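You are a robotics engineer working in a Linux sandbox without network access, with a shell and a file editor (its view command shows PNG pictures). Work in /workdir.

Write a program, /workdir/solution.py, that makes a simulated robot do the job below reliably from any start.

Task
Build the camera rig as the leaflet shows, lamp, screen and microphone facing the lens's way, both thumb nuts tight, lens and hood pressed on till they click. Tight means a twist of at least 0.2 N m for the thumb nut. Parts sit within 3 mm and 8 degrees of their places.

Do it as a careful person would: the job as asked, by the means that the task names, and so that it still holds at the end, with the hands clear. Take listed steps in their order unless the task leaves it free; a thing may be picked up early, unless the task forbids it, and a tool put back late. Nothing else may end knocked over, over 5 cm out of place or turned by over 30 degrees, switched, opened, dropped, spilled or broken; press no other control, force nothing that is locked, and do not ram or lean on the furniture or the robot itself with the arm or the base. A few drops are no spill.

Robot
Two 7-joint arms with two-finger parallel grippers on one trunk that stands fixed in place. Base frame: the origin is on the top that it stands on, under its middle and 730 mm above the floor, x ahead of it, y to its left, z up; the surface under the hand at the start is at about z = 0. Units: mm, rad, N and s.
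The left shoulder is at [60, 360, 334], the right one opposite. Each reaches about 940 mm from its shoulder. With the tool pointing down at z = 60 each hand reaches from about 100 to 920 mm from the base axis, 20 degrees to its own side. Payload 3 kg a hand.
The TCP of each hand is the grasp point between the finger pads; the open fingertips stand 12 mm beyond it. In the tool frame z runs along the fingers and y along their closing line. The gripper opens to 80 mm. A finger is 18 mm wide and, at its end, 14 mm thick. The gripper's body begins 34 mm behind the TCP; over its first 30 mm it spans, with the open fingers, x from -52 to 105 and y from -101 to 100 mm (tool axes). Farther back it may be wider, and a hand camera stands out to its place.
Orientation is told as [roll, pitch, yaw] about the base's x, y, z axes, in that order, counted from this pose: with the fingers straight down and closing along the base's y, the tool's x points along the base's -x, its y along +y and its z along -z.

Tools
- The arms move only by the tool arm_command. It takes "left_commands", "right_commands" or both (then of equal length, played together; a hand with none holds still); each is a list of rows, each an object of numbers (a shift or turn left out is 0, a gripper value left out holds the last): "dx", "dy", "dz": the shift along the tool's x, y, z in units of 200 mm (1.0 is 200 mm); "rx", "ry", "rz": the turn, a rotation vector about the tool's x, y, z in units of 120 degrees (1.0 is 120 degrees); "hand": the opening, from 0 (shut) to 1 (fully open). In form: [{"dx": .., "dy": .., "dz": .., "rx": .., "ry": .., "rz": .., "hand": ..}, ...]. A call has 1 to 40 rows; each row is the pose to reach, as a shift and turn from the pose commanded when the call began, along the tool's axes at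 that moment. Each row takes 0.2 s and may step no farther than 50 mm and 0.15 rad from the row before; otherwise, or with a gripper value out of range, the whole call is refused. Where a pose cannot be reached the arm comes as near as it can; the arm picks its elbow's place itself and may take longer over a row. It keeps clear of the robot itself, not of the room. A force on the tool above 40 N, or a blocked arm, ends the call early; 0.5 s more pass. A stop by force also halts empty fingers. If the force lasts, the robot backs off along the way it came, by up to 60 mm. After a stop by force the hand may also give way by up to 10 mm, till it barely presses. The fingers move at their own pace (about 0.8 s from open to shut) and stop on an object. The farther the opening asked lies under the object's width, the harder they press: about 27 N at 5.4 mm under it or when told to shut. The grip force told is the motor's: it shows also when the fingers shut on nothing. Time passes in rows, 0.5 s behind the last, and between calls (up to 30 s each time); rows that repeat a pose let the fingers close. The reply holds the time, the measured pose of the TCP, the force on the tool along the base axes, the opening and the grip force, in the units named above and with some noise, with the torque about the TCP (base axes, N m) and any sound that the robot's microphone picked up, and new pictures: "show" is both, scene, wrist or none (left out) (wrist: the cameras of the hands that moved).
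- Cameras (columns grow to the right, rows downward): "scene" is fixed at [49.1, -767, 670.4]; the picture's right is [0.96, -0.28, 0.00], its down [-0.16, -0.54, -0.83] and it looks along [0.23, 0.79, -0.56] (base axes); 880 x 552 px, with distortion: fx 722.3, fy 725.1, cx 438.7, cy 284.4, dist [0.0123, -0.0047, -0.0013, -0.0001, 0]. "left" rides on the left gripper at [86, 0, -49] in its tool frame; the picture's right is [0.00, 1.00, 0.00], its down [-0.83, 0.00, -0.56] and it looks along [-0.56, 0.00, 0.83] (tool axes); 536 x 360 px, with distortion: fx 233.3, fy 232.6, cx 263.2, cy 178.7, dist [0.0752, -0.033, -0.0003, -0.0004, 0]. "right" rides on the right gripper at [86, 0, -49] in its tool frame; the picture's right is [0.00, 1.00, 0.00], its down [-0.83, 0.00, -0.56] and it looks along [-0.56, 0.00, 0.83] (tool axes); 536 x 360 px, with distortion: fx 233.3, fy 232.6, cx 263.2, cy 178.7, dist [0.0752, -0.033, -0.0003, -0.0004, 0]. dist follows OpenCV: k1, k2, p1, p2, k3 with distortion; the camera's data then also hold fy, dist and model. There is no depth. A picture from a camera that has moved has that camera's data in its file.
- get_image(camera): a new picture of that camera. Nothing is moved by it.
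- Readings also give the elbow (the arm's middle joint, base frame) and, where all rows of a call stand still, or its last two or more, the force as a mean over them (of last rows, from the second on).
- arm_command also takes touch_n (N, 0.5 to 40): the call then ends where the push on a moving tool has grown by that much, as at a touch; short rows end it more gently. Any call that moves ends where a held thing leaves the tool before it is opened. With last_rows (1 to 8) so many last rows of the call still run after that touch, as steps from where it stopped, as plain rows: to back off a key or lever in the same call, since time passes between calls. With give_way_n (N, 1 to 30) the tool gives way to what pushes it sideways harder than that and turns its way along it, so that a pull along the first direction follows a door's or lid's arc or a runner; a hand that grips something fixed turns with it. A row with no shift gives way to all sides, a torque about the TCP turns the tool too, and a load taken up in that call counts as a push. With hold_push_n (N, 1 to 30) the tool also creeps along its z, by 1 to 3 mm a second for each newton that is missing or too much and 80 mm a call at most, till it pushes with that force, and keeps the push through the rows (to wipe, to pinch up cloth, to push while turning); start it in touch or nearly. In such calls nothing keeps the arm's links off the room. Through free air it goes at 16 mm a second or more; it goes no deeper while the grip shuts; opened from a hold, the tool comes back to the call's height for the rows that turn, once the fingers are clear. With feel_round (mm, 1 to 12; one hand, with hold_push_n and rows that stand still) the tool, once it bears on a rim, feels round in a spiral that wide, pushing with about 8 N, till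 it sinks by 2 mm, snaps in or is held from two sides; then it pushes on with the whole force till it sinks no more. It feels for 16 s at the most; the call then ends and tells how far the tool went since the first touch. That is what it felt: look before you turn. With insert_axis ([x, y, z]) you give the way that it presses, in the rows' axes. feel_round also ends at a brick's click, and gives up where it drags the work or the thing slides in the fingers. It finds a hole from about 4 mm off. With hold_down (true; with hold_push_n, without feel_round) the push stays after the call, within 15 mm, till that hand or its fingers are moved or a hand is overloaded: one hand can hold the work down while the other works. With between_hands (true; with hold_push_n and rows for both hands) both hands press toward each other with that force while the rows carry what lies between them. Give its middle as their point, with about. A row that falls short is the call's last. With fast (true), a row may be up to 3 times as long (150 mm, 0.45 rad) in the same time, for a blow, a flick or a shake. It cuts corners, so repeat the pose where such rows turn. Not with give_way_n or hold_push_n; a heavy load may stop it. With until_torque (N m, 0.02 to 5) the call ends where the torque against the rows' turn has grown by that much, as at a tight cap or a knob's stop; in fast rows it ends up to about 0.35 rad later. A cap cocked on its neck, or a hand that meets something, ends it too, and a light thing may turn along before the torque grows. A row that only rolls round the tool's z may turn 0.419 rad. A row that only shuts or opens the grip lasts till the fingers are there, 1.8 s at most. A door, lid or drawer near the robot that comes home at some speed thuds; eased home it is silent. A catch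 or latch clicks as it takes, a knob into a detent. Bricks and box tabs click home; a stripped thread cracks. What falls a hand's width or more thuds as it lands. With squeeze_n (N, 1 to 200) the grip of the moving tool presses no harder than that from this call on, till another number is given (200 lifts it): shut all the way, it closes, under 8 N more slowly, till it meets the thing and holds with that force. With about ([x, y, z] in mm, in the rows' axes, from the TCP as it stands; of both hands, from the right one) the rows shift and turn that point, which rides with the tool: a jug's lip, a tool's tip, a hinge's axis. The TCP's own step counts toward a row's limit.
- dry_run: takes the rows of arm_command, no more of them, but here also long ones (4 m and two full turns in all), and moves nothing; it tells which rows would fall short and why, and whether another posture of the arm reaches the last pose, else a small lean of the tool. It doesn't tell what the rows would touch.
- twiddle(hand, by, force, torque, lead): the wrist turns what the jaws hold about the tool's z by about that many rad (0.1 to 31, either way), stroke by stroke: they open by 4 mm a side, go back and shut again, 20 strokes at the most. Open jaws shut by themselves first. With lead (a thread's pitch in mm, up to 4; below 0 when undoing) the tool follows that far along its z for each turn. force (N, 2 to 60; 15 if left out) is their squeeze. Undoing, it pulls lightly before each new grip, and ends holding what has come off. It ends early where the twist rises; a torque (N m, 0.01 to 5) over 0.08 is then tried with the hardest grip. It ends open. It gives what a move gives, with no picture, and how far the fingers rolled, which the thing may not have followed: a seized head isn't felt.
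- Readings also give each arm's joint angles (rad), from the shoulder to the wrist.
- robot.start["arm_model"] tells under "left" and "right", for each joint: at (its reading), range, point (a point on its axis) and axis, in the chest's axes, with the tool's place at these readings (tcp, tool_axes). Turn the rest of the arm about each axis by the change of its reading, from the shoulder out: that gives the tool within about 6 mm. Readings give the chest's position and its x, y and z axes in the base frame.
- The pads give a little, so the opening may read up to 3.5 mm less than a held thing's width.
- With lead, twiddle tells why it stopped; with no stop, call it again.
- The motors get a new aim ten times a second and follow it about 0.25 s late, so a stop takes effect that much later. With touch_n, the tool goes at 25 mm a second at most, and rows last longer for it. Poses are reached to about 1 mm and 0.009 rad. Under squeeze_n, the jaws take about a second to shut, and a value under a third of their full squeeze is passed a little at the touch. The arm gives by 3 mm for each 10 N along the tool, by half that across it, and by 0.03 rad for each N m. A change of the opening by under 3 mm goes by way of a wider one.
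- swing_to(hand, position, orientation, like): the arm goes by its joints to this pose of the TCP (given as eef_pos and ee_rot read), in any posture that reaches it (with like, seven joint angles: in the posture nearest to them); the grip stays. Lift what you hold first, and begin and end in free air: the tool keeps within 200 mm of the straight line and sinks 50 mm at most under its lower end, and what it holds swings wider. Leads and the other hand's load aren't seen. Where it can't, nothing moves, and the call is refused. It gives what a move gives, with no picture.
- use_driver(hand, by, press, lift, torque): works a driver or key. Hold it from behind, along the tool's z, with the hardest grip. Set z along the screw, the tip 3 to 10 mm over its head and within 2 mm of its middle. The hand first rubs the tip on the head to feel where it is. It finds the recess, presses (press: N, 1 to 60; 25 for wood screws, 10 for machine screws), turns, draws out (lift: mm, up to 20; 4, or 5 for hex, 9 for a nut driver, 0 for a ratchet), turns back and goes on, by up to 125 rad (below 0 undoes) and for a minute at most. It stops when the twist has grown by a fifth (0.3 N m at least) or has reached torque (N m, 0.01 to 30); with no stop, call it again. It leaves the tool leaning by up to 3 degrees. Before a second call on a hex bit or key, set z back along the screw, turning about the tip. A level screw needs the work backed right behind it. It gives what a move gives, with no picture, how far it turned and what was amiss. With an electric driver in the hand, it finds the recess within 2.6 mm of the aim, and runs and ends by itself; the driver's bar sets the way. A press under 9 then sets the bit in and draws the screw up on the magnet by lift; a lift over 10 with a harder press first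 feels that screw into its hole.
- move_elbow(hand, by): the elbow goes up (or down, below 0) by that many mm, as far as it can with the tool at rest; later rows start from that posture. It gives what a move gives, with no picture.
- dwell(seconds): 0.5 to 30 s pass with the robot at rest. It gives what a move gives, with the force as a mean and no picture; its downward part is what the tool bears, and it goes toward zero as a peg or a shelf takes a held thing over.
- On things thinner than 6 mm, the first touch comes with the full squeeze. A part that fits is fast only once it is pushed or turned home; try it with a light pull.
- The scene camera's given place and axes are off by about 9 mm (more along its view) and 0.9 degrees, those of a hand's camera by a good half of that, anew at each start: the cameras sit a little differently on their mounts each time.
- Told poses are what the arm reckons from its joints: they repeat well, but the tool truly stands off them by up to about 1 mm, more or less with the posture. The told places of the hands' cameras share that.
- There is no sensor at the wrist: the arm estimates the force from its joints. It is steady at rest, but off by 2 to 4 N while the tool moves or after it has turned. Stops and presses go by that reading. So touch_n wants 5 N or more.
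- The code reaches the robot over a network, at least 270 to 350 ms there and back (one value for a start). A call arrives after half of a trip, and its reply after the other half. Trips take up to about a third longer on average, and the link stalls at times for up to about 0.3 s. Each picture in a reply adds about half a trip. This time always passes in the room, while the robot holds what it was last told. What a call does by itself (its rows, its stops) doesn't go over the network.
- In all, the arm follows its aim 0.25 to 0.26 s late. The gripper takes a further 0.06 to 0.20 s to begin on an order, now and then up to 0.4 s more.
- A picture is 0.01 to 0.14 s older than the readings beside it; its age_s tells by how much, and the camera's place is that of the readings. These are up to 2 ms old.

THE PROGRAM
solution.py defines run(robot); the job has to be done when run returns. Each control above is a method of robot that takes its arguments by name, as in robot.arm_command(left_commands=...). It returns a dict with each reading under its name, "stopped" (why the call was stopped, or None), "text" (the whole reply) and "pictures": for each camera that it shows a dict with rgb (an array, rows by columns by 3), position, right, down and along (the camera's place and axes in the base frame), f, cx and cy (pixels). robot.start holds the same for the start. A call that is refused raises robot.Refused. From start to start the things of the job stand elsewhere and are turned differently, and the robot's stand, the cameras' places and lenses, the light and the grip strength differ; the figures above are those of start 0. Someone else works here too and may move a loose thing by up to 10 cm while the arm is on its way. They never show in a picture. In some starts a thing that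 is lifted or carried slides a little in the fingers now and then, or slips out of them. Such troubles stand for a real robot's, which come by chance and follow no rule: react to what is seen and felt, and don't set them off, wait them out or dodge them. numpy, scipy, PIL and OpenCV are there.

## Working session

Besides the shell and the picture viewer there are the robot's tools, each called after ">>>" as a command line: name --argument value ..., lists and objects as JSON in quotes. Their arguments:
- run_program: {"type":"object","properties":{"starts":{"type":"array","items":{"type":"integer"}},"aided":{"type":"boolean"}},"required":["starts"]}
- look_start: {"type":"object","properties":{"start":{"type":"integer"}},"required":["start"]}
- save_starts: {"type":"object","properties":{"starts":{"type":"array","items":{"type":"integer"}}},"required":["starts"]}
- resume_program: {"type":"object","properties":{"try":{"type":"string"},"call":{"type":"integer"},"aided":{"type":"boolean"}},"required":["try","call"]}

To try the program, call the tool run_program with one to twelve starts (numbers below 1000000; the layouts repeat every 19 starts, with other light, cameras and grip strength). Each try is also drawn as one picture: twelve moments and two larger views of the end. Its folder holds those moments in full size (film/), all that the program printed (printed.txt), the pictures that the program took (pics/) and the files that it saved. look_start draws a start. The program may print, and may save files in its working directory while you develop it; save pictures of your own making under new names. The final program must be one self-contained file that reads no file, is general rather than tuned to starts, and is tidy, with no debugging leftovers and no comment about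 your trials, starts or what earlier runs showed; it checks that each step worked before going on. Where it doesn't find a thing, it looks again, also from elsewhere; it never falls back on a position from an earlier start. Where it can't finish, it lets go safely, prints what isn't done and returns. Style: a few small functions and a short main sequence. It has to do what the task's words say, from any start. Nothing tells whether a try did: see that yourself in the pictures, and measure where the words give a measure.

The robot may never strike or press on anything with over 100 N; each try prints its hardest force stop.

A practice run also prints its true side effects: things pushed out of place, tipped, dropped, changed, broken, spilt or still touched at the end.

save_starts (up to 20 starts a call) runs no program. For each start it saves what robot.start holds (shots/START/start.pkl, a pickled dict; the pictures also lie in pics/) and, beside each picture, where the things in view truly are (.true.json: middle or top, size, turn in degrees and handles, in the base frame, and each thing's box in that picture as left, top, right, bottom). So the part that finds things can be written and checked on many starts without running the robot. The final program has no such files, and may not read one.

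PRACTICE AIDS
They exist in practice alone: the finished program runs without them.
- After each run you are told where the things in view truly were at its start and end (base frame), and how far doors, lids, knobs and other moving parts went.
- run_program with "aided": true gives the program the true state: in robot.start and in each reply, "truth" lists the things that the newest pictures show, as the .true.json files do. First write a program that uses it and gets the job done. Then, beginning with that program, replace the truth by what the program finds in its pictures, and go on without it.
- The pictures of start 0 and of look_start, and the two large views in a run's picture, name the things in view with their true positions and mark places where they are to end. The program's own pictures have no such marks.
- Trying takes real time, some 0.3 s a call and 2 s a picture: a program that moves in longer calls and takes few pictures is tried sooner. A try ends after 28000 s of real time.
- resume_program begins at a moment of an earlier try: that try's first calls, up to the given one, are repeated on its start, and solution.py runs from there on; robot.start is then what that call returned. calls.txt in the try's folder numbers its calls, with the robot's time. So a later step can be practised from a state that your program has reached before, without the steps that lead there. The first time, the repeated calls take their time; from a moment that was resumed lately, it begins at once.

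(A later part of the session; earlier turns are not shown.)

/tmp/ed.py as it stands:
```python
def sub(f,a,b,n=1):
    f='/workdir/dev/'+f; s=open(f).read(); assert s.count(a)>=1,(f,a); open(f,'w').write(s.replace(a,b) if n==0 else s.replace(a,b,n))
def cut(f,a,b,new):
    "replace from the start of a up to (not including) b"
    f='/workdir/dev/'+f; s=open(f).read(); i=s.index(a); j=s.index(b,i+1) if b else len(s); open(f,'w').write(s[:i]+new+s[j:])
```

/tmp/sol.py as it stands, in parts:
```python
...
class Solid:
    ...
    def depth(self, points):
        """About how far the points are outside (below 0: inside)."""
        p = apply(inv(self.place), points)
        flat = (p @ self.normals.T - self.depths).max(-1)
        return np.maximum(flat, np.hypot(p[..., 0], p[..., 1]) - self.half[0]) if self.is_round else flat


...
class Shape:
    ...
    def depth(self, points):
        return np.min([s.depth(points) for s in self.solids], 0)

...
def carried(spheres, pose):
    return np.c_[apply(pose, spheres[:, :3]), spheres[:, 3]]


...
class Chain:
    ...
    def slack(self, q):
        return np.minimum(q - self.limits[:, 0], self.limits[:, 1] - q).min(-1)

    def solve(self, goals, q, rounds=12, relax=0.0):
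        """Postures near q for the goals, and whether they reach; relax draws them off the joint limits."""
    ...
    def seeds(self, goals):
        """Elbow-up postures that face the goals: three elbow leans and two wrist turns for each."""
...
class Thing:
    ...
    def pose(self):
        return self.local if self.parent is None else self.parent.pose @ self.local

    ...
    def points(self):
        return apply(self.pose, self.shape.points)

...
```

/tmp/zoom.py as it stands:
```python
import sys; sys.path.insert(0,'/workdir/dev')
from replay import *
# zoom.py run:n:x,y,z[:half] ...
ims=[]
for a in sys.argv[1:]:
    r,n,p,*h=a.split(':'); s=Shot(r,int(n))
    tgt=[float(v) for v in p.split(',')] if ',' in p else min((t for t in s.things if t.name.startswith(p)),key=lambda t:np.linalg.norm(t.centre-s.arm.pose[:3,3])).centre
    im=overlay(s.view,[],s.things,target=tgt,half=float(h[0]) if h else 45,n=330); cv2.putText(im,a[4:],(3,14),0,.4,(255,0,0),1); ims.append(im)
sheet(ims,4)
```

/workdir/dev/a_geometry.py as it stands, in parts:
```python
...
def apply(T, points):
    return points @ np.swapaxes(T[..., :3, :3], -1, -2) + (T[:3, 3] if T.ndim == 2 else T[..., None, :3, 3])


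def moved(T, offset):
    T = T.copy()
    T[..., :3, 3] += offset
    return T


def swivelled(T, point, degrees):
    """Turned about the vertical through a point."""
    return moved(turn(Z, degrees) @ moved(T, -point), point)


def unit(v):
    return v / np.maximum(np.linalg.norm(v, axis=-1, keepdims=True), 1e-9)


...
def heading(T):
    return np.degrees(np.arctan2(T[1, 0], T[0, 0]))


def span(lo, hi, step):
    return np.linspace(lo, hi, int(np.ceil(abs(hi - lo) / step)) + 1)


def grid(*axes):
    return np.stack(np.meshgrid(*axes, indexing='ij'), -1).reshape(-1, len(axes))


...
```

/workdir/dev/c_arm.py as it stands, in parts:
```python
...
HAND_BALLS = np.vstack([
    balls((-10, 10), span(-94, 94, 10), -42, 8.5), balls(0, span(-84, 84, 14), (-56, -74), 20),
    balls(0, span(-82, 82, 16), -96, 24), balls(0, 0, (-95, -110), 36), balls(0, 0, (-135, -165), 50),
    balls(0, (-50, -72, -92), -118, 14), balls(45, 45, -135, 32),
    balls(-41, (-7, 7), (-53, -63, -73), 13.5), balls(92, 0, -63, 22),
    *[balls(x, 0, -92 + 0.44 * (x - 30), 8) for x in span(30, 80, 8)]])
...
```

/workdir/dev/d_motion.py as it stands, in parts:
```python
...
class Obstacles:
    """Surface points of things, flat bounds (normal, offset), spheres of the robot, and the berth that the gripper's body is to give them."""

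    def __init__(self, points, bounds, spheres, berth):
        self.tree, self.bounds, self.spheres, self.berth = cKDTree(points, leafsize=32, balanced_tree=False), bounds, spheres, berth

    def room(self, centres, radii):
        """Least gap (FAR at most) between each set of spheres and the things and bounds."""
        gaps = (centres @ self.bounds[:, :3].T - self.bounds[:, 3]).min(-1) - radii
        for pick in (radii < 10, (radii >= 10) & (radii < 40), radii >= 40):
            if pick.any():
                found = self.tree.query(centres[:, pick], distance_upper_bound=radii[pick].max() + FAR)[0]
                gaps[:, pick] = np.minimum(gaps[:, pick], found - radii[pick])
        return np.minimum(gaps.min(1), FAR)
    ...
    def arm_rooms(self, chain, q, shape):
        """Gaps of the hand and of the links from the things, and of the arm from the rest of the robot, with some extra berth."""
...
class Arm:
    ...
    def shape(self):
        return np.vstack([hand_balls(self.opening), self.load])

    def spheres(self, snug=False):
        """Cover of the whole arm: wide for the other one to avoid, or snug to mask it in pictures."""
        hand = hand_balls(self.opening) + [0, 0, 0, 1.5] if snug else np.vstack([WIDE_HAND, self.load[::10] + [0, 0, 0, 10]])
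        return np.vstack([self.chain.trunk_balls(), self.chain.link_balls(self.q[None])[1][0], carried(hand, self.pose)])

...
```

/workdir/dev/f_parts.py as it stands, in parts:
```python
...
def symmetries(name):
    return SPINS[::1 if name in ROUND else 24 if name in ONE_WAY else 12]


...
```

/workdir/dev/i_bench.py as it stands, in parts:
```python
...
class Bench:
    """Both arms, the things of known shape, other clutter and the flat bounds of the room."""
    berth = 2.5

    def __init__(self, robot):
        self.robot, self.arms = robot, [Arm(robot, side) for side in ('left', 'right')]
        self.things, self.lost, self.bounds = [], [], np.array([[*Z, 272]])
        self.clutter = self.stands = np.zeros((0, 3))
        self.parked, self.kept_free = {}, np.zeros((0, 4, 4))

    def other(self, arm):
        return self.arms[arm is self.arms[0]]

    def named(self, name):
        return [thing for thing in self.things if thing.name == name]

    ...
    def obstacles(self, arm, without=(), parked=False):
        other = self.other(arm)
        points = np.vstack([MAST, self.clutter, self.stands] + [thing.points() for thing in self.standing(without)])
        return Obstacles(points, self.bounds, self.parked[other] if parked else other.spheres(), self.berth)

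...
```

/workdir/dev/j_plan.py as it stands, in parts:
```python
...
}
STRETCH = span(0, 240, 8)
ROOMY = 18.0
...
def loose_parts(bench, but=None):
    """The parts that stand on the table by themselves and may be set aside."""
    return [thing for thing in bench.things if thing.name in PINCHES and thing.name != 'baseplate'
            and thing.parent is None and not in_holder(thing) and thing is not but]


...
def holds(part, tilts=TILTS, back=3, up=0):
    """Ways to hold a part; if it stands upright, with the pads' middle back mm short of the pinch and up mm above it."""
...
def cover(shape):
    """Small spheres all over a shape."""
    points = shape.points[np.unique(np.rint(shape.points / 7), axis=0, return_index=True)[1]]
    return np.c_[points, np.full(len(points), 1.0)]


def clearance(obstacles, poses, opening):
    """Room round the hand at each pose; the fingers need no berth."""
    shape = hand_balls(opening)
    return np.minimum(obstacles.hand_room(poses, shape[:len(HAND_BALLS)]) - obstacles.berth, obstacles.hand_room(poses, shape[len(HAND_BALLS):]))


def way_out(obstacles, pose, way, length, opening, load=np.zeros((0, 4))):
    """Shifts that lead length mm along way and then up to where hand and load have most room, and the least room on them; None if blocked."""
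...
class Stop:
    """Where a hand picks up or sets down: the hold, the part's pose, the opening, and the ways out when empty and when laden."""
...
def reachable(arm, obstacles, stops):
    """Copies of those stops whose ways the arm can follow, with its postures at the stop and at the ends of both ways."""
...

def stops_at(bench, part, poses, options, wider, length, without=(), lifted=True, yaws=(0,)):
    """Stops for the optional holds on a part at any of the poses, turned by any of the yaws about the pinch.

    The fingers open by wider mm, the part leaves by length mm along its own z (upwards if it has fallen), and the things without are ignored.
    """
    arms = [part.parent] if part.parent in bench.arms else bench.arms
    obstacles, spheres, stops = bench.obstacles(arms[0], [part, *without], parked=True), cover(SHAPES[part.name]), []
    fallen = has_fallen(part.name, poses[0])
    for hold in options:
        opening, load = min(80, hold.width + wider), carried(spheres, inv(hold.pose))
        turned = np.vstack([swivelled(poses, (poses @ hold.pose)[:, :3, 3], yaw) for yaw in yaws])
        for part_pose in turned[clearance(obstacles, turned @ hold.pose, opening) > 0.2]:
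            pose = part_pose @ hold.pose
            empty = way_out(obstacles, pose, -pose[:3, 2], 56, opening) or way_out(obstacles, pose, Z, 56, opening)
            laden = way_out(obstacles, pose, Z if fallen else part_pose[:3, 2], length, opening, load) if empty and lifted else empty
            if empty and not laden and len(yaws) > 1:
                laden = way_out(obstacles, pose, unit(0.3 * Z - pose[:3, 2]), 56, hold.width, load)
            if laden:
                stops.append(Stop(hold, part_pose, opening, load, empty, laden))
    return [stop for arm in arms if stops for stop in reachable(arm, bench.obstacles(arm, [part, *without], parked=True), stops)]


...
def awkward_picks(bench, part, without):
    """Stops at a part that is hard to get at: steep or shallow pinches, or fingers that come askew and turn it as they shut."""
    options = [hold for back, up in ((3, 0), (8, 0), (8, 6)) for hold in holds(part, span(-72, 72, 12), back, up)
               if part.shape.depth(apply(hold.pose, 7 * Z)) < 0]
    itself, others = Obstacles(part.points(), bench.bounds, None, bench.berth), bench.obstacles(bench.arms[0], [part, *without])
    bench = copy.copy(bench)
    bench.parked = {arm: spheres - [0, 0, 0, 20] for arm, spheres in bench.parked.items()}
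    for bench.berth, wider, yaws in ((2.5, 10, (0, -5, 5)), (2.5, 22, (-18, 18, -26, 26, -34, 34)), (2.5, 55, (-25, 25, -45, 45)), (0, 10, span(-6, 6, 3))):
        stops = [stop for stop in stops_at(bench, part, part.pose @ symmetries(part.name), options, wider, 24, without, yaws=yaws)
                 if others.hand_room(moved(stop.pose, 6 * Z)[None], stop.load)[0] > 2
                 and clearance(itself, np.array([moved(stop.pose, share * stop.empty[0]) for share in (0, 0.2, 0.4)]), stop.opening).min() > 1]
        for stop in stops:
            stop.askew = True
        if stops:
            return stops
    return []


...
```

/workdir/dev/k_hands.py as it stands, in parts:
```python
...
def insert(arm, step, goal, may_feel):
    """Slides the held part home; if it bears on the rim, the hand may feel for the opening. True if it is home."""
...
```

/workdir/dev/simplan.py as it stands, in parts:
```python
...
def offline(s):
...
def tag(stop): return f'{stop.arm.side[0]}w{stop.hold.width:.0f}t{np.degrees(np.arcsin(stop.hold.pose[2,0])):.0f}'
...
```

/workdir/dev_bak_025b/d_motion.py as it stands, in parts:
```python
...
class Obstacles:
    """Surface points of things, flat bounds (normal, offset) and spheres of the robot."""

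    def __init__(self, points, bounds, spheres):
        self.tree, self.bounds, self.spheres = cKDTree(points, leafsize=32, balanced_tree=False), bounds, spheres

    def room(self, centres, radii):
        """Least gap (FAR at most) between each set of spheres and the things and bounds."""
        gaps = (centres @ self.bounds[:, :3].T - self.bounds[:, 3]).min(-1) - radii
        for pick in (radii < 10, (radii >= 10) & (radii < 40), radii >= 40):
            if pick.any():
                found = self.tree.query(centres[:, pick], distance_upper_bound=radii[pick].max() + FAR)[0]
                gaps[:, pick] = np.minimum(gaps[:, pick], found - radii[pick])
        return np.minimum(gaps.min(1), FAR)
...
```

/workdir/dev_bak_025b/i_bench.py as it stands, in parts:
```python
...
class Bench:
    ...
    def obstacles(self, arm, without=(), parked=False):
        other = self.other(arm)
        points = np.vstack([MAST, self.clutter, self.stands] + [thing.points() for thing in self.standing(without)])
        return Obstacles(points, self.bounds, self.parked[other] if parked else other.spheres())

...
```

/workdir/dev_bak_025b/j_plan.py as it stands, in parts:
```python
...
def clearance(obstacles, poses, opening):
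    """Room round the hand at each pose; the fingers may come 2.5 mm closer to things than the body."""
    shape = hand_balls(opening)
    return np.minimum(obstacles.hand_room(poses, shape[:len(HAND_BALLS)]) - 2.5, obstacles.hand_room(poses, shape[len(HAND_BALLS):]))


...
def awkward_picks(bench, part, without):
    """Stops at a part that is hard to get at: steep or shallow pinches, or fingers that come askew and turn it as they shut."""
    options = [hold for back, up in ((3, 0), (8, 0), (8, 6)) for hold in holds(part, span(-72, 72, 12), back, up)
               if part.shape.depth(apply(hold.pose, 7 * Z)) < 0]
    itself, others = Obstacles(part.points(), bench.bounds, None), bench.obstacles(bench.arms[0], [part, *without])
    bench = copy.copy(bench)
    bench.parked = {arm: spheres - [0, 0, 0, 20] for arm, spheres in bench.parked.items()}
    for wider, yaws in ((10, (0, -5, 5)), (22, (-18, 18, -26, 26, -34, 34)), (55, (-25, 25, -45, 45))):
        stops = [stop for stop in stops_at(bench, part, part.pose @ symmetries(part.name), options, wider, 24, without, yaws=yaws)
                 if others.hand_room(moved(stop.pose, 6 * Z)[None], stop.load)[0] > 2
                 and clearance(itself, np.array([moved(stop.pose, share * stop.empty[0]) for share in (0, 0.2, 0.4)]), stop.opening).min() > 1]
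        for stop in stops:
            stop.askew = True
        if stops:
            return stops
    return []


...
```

View /workdir/shots/12/pics/000_scene.png

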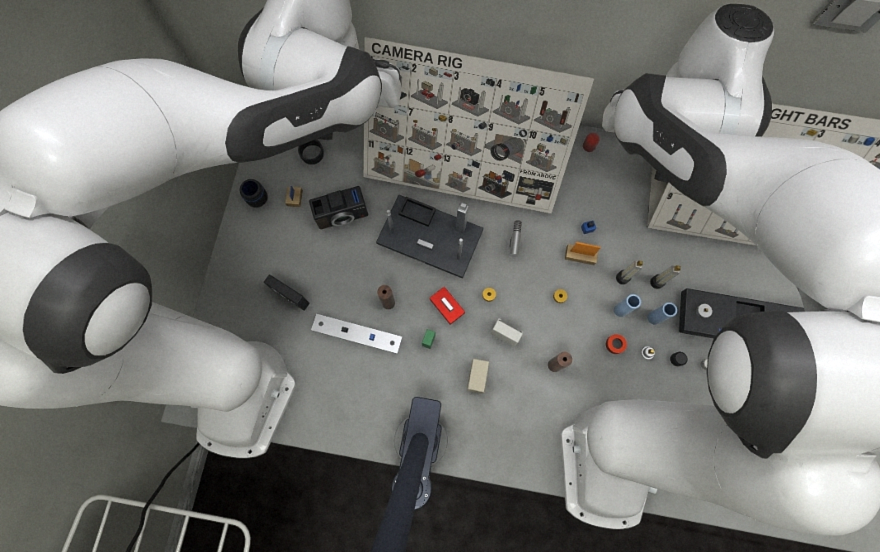

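```bash
cd /workdir; python3 - <<'E'
import sys; sys.path.insert(0,'/tmp')
from ed import *
sub('d_motion.py','''"""Surface points of things, flat bounds (normal, offset), spheres of the robot, and the berth that the gripper's body is to give them."""

    def __init__(self, points, bounds, spheres, berth):
        self.tree, self.bounds, self.spheres, self.berth = cKDTree(points, leafsize=32, balanced_tree=False), bounds, spheres, berth
''','''"""Surface points of things, flat bounds (normal, offset) and spheres of the robot."""

    def __init__(self, points, bounds, spheres):
        self.tree, self.bounds, self.spheres = cKDTree(points, leafsize=32, balanced_tree=False), bounds, spheres
''')
sub('i_bench.py',"else other.spheres(), self.berth)","else other.spheres())")
sub('i_bench.py','flat bounds of the room."""\n    berth = 2.5\n','flat bounds of the room."""\n')
sub('j_plan.py',"the fingers need no berth","the fingers may come 2.5 mm closer to things than the body")
sub('j_plan.py',"shape[:len(HAND_BALLS)]) - obstacles.berth,","shape[:len(HAND_BALLS)]) - 2.5,")
sub('j_plan.py',"Obstacles(part.points(), bench.bounds, None, bench.berth)","Obstacles(part.points(), bench.bounds, None)")
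sub('j_plan.py',"for bench.berth, wider, yaws in ((2.5, 10, (0, -5, 5)), (2.5, 22, (-18, 18, -26, 26, -34, 34)), (2.5, 55, (-25, 25, -45, 45)), (0, 10, span(-6, 6, 3))):",
"for wider, yaws, shifts in AWKWARD:")
sub('j_plan.py',"options, wider, 24, without, yaws=yaws)","options, wider, 24, without, skews=grid(yaws, shifts))")
sub('j_plan.py',"STRETCH = span(","""# Picks in tight spots: how much wider the fingers open, and how far askew (degrees) and off centre they may come.
AWKWARD = [(10, (0, -5, 5), (0,)), (22, (-18, 18, -26, 26, -34, 34), (0,)), (30, (0, -5, 5), (-10, 10)), (55, (0, -5, 5), (-19, 19)), (55, (-25, 25, -45, 45), (0,))]
STRETCH = span(""")
sub('j_plan.py',"lifted=True, yaws=(0,)):","lifted=True, skews=((0, 0),)):")
sub('j_plan.py',"turned by any of the yaws about the pinch.","with any of the skews (turn and shift) from the pinch.")
sub('j_plan.py',"        turned = np.vstack([swivelled(poses, (poses @ hold.pose)[:, :3, 3], yaw) for yaw in yaws])\n",
"        tool = poses @ hold.pose\n        turned = np.vstack([swivelled(moved(poses, aside * tool[:, :3, 1]), tool[:, :3, 3], yaw) for yaw, aside in skews])\n")
sub('j_plan.py',"len(yaws) > 1","len(skews) > 1")
sub('j_plan.py',"or fingers that come askew and turn it as they shut.","or fingers that come askew or off centre and move it as they shut.")
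E
cat > /tmp/why3.py <<'E'
import sys; sys.path.insert(0,'/workdir/dev')
from simplan import *
b=offline(12); part=b.named('windscreen')[0]; t0=time.time()
S=awkward_picks(b,part,loose_parts(b)); print(len(S),time.time()-t0)
for s in sorted(S,key=lambda s:s.cost)[:6]:
    ob=b.obstacles(s.arm,[part,*loose_parts(b)]); print(tag(s),s.opening,round(s.cost,1),s.pose[:3,3],s.empty.round().tolist(),s.laden.round().tolist(),clearance(ob,s.pose[None],s.opening))
E
python3 /tmp/why3.py
```

```text
0 5.248953342437744
```

```bash
cd /workdir; cat > /tmp/why2.py <<'E'
import sys; sys.path.insert(0,'/workdir/dev')
from simplan import *
def why(b,part,options,wider,skews,without):
    ob=b.obstacles(b.arms[0],[part,*without],parked=True); sp=cover(SHAPES[part.name]); n=[0,0,0]; stops=[]; best=(-99,)
    poses=part.pose@symmetries(part.name)
    for hold in options:
        op=min(80,hold.width+wider); load=carried(sp,inv(hold.pose)); tool=poses@hold.pose
        T=np.vstack([swivelled(moved(poses,a*tool[:,:3,1]),tool[:,:3,3],y) for y,a in skews]); c=clearance(ob,T@hold.pose,op)
        best=max(best,(float(round(c.max(),1)),round(np.degrees(np.arcsin(hold.pose[2,0]))),round(heading(T[c.argmax()]))))
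        for P in T[c>.2]:
            n[0]+=1; pose=P@hold.pose
            e=way_out(ob,pose,-pose[:3,2],56,op) or way_out(ob,pose,Z,56,op); n[1]+=bool(e)
            l=e and (way_out(ob,pose,P[:3,2],24,op,load) or way_out(ob,pose,unit(.3*Z-pose[:3,2]),56,hold.width,load))
            if l: stops.append(Stop(hold,P,op,load,e,l))
    print('   best',best,'fits',n[0],'empty',n[1],'ways',len(stops),end=' ')
    for arm in b.arms if stops else ():
        o=b.obstacles(arm,[part,*without],parked=True); G=np.array([s.pose for s in stops]); seeds=arm.chain.seeds(G)
        q,ok=arm.chain.solve(np.repeat(G,6,0),seeds.reshape(-1,7),18,.5); ok&=arm.chain.slack(q)>.06; q=q[ok]
        print('|',arm.side,'ik',ok.sum(),end=' ')
        if not len(q): continue
        g=o.arm_rooms(arm.chain,q,HAND_BALLS[::6]); k=g.min(1).argmax(); print('best gaps(hand,links,other,trunk,self)',g[k].round(),'n ok',(g.min(1)>-8).sum(),'final',len(list(reachable(arm,o,stops))),end=' ')
    print()
for arg in sys.argv[1:]:
    s,name=arg.split(':'); b=offline(int(s)); b.parked={a:s-[0,0,0,20] for a,s in b.parked.items()}
    for part in b.things:
        if part.name.startswith(name):
            print(part.name,part.pose[:3,3]); options=[hold for back, up in ((3, 0), (8, 0), (8, 6)) for hold in holds(part, span(-72, 72, 12), back, up) if part.shape.depth(apply(hold.pose, 7 * Z)) < 0]
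            for wider,yaws,shifts in AWKWARD: why(b,part,options,wider,grid(yaws,shifts),loose_parts(b))
E
python3 /tmp/why2.py 12:wind; python3 /tmp/zoom.py $(for n in 5 7 9 11 13 15 17 19 21 23 26 28 30 32 34 36 38 40 42 44 46 48; do ls runs/025_start31/views/00$(printf %02d $n).pkl >/dev/null 2>&1 && [ $n -ge 26 ] && echo 025_start31:$n:660,-250,60:190; done | head -12)
```

```text
windscreen [ 694.01 -256.8     0.  ]
   best (-1.7, 48, -140) fits 0 empty 0 ways 0 
   best (-1.7, 48, -139) fits 0 empty 0 ways 0 
   best (-2.2, 48, -135) fits 0 empty 0 ways 0 
   best (-0.9, 60, -135) fits 0 empty 0 ways 0 
   best (-2.3, 60, -140) fits 0 empty 0 ways 0 
```

View /workdir/v/a.png

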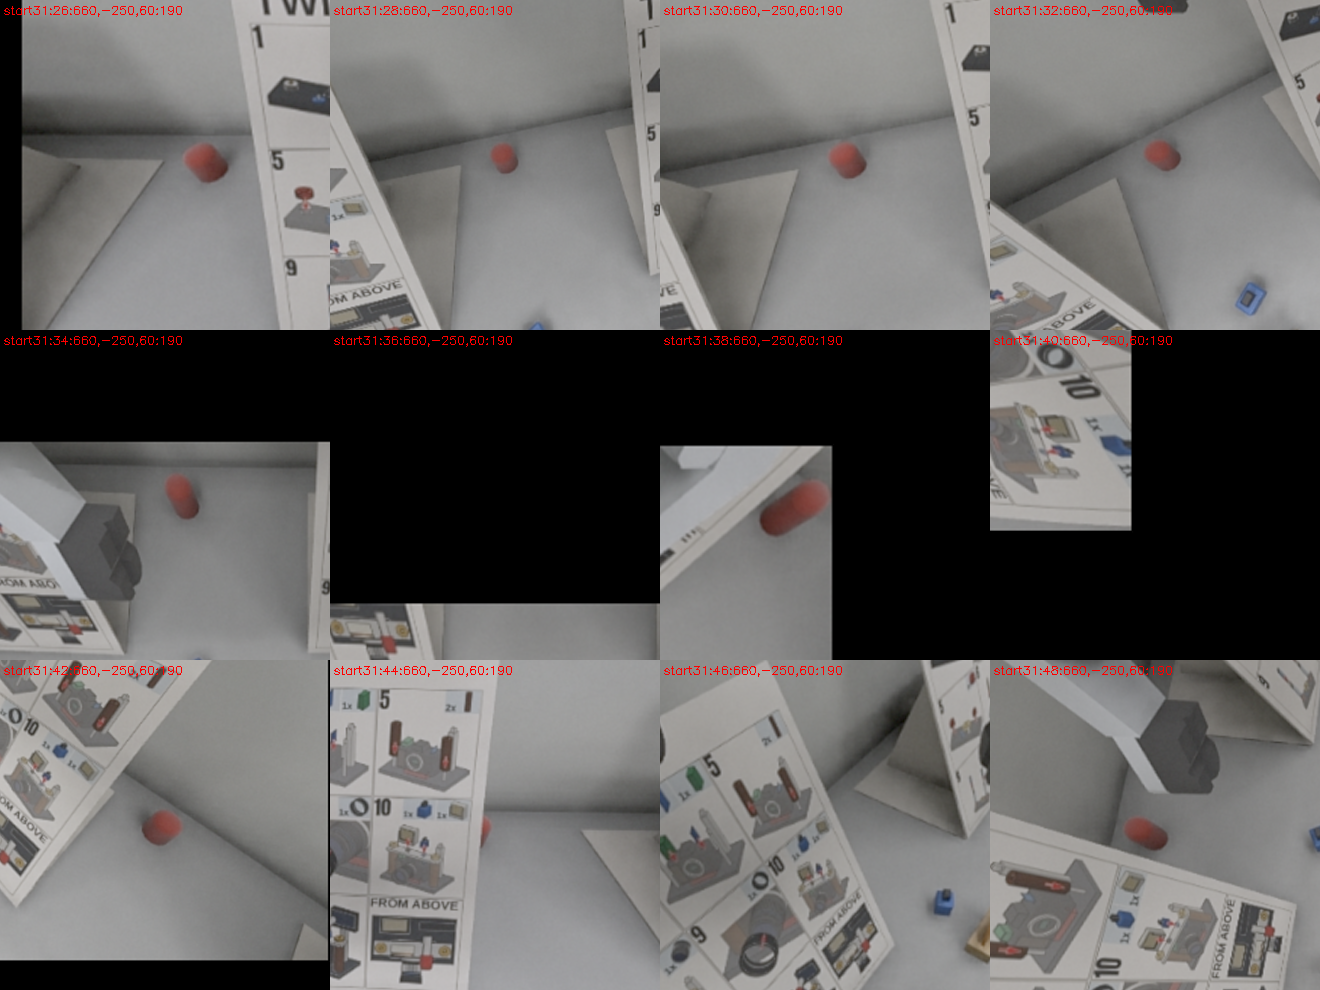

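```bash
cd /workdir; ls; wc -l dev/[a-m]_*.py; cat solution.py
```

```text
dev
dev_bak_016
dev_bak_023
dev_bak_025b
pics
runs
shots
solution.py
start0
v
    88 dev/a_geometry.py
   133 dev/b_shapes.py
   105 dev/c_arm.py
   215 dev/d_motion.py
   303 dev/e_vision.py
    92 dev/f_parts.py
    73 dev/g_survey.py
   168 dev/h_find.py
   183 dev/i_bench.py
   264 dev/j_plan.py
   353 dev/k_hands.py
   217 dev/l_steps.py
   101 dev/m_main.py
  2295 total
import sys; sys.path.insert(0,'/workdir/dev')
from harness import *
from m_main import *
```

```bash
cd /workdir/dev; cat a_geometry.py b_shapes.py
```

```text
import copy
import functools
import itertools

from harness import log, snapshot, save, begin  # dev
import cv2
import numpy as np
from scipy import ndimage
from scipy.optimize import least_squares
from scipy.sparse.csgraph import shortest_path
from scipy.spatial import cKDTree
from scipy.spatial.transform import Rotation

# ---------------------------------------------------------------- poses (4 x 4, mm)

X, Y, Z = np.eye(3)
RNG = np.random.default_rng(0)


class Trouble(Exception):
    """Something went wrong; another try may do better."""


class Stuck(Trouble):
    """No way to go on is seen."""


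def frame(p=(0, 0, 0), R=np.eye(3)):
    T = np.eye(4)
    T[:3, :3], T[:3, 3] = R, p
    return T


def shift(x=0.0, y=0.0, z=0.0):
    return frame((x, y, z))


def turn(axis, degrees):
    return frame(R=Rotation.from_rotvec(np.radians(degrees) * axis).as_matrix())


def nudge(v):
    """Pose from a shift (mm) and a rotation vector (degrees)."""
    return frame(v[:3], Rotation.from_rotvec(np.radians(v[3:])).as_matrix())


def inv(T):
    return np.linalg.inv(T)


def apply(T, points):
    return points @ np.swapaxes(T[..., :3, :3], -1, -2) + (T[:3, 3] if T.ndim == 2 else T[..., None, :3, 3])


def moved(T, offset):
    T = T.copy()
    T[..., :3, 3] += offset
    return T


def swivelled(T, point, degrees):
    """Turned about the vertical through a point."""
    return moved(turn(Z, degrees) @ moved(T, -point), point)


def unit(v):
    return v / np.maximum(np.linalg.norm(v, axis=-1, keepdims=True), 1e-9)


def gap(A, B):
    """Shift (mm) and rotation vector (degrees) from A to B in A's axes."""
    D = inv(A) @ B
    return np.r_[D[:3, 3], np.degrees(Rotation.from_matrix(D[:3, :3]).as_rotvec())]


def heading(T):
    return np.degrees(np.arctan2(T[1, 0], T[0, 0]))


def span(lo, hi, step):
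    return np.linspace(lo, hi, int(np.ceil(abs(hi - lo) / step)) + 1)


def grid(*axes):
    return np.stack(np.meshgrid(*axes, indexing='ij'), -1).reshape(-1, len(axes))


TOOL_DOWN = turn(Y, 180)
from a_geometry import *
# ---------------------------------------------------------------- shapes made of blocks and cylinders

# Colours as seen beside the grey table, which counts as (1, 1, 1).
PALETTE = dict(table=(.92, .92, .92), black=(.35, .35, .37), hole=(.15, .15, .16), slate=(.47, .48, .52), steel=(1.25, 1.25, 1.28),
               white=(1.38, 1.37, 1.35), beige=(1.25, 1.19, 1.05), wood=(1.0, .82, .61), gold=(1.2, 1.0, .5), amber=(1.45, .88, .32),
               red=(.98, .36, .32), brown=(.67, .5, .43), green=(.45, .84, .58), blue=(.43, .6, .96), screen=(.44, .5, .63),
               glass=(.07, .09, .2), leds=(1.3, 1.2, 1.0), vents=(.8, .8, .82), open=(.6, .6, .6))
COLOURS = np.array(list(PALETTE.values()), np.float32)
UNSURE = [list(PALETTE).index(name) for name in ('steel', 'open')]
EDGE_STEP = 2.0


class Solid:
    """A block (narrower at the top by taper) or an upright cylinder, with softened edges."""

    def __init__(self, place, half, colour, soft, taper=0.0, is_round=False):
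        self.place, self.half, self.soft, self.taper, self.is_round = place, np.array(half, float), soft, taper, is_round
        self.colour = list(PALETTE).index(colour)
        slope = taper / (2 * half[2])
        self.normals = unit(np.array([X + slope * Z, -X + slope * Z, Y + slope * Z, -Y + slope * Z, Z, -Z]))
        self.depths = (self.normals * (np.array([X, -X, Y, -Y, Z, -Z]) * self.corner(np.array([1, 1, 0])) + [0, 0, 1] * np.array([[0]] * 4 + [[1], [-1]]) * half[2])).sum(1)
        rim = self.ring(half[0], 8) if is_round else grid((-1, 1), (-1, 1), (0,))
        self.hull = apply(place, self.corner(np.vstack([rim + Z, rim - Z])))

    def placed(self, pose):
        other = copy.copy(self)
        other.place, other.hull = pose @ self.place, apply(pose, self.hull)
        return other

    def corner(self, signs):
        """Points given by shares (-1 to 1) of the half sizes."""
        return signs * (self.half - self.taper * (signs[..., 2:] + 1) / 2 * [1, 1, 0])

    def ring(self, radius, step):
        angle = np.linspace(0, 2 * np.pi, max(12, int(2 * np.pi * radius / step)), endpoint=False)
        return np.c_[np.cos(angle), np.sin(angle), 0 * angle]

    def edges(self):
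        """Rows of: centre of the softened edge, tangent, the two face normals, radius, side (of a cylinder's outline)."""
        rows = []

        def add(points, tangent, a, b, radius, side=0):
            one = np.ones((len(points), 1))
            core = points - (not side) * radius * (a + b) / (1 + (one * a * b).sum(1, keepdims=True))
            R = self.place[:3, :3].T
            rows.append(np.c_[apply(self.place, core), one * tangent @ R, one * a @ R, one * b @ R, one * radius, one * side])

        def shares(length):
            count = int(max(length - 2 * self.soft - 1, 0) / EDGE_STEP + 0.5)
            return ((np.arange(count) + 0.5) / max(count, 1) * 2 - 1)[:, None] * (1 - (2 * self.soft + 1) / length)

        if self.is_round:
            out = self.ring(self.half[0], EDGE_STEP)
            for sign in (1, -1):
                add(out * self.half[0] + sign * self.half[2] * Z, np.cross(Z, out), out, sign * Z, self.soft)
                add(shares(2 * self.half[2]) * self.half[2] * Z, Z, X, Y, self.half[0], sign)
        else:
            faces = np.array([X, -X, Y, -Y, Z, -Z])
            for i, j in itertools.combinations(range(6), 2):
                along = np.abs(np.cross(faces[i], faces[j]))
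                if along.any():
                    points = self.corner(faces[i] + faces[j] + shares(2 * self.half @ along) * along)
                    add(points, unit(np.cross(self.normals[i], self.normals[j])), self.normals[i], self.normals[j], self.soft)
        return np.vstack(rows)

    def skin(self, step):
        """Rows of: surface point, normal, colour."""
        if self.is_round:
            radius, _, height = self.half
            out = self.ring(radius, step)
            sheets = [(out * radius + z * Z, out) for z in span(-height, height, step)]
            sheets += [(self.ring(r, step) * r + sign * height * Z, sign * Z) for r in span(0.5, radius - 0.5, step) for sign in (1, -1)]
        else:
            sheets = [(self.corner(grid(*[span(-1, 1, step / self.half[k]) if k != i // 2 else [1 - 2 * (i % 2)] for k in range(3)])), normal)
                      for i, normal in enumerate(self.normals)]
        return np.vstack([np.c_[apply(self.place, p), np.broadcast_to(n, p.shape) @ self.place[:3, :3].T, np.full(len(p), self.colour)]
                          for p, n in sheets])

    def depth(self, points):
        """About how far the points are outside (below 0: inside)."""
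        p = apply(inv(self.place), points)
        flat = (p @ self.normals.T - self.depths).max(-1)
        return np.maximum(flat, np.hypot(p[..., 0], p[..., 1]) - self.half[0]) if self.is_round else flat


def block(x, y, z, colour, soft=0.3, taper=0.0):
    """A block from its extents, each (low, high) or a half width."""
    lo, hi = np.array([(-e, e) if np.isscalar(e) else e for e in (x, y, z)], float).T
    return Solid(shift(*(lo + hi) / 2), (hi - lo) / 2, colour, soft, taper)


def cylinder(radius, z, colour, soft=0.2, at=np.eye(4)):
    return Solid(at @ shift(z=sum(z) / 2), (radius, radius, (z[1] - z[0]) / 2), colour, soft, is_round=True)


class Shape:
    """A rigid thing: its solids, their edges and points on its surface."""

    def __init__(self, *solids, step=3.0):
        self.solids = solids
        self.edges = np.vstack([s.edges() for s in solids])
        self.main_edges = np.vstack([s.edges() for s in solids if s.half.min() > 1 or s is solids[0]])
        self.local = np.array([inv(s.place) for s in solids])
        self.normals, self.depths = np.array([s.normals for s in solids]), np.array([s.depths for s in solids])
        self.radii = np.array([s.half[0] if s.is_round else 1e4 for s in solids])
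        self.colours = np.array([s.colour for s in solids])
        skin = np.vstack([s.skin(step) for s in solids])
        self.skin = skin[self.depth(skin[:, :3] + 0.05 * skin[:, 3:6]) > 0]
        self.points = self.skin[:, :3]
        self.centre = (self.points.min(0) + self.points.max(0)) / 2
        self.radius = np.linalg.norm(self.points - self.centre, axis=1).max()

    def depth(self, points):
        return np.min([s.depth(points) for s in self.solids], 0)

    def cast(self, origin, rays):
        """Where rays (origin + t * ray) first meet the shape: t (or infinity), the colour and the normal."""
        o = self.local[:, :3, :3] @ origin + self.local[:, :3, 3]
        d = rays @ self.local[:, :3, :3].transpose(0, 2, 1)
        rate = self.normals @ d.transpose(0, 2, 1) + 1e-12
        t = (self.depths - (self.normals @ o[..., None])[..., 0])[..., None] / rate
        entries = np.where(rate < 0, t, -np.inf)
        a, b = d[..., 0] ** 2 + d[..., 1] ** 2 + 1e-12, d[..., 0] * o[:, None, 0] + d[..., 1] * o[:, None, 1]
        square = b * b - a * (o[:, 0] ** 2 + o[:, 1] ** 2 - self.radii ** 2)[:, None]
        root = np.sqrt(np.abs(square))
        wall = (-b - root) / a
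        enter, leave = np.maximum(entries.max(1), wall), np.minimum(np.where(rate > 0, t, np.inf).min(1), (root - b) / a)
        enter[(square < 0) | (enter > leave) | (enter < 0)] = np.inf
        k, n = enter.argmin(0), np.arange(len(rays))
        normal = np.where((enter[k, n] == wall[k, n])[:, None], unit((o[k] + wall[k, n, None] * d[k, n]) * [1, 1, 0]),
                          self.normals[k, entries[k, :, n].argmax(1)])
        return enter[k, n], self.colours[k], (normal[:, None] @ self.local[k, :3, :3])[:, 0]
```

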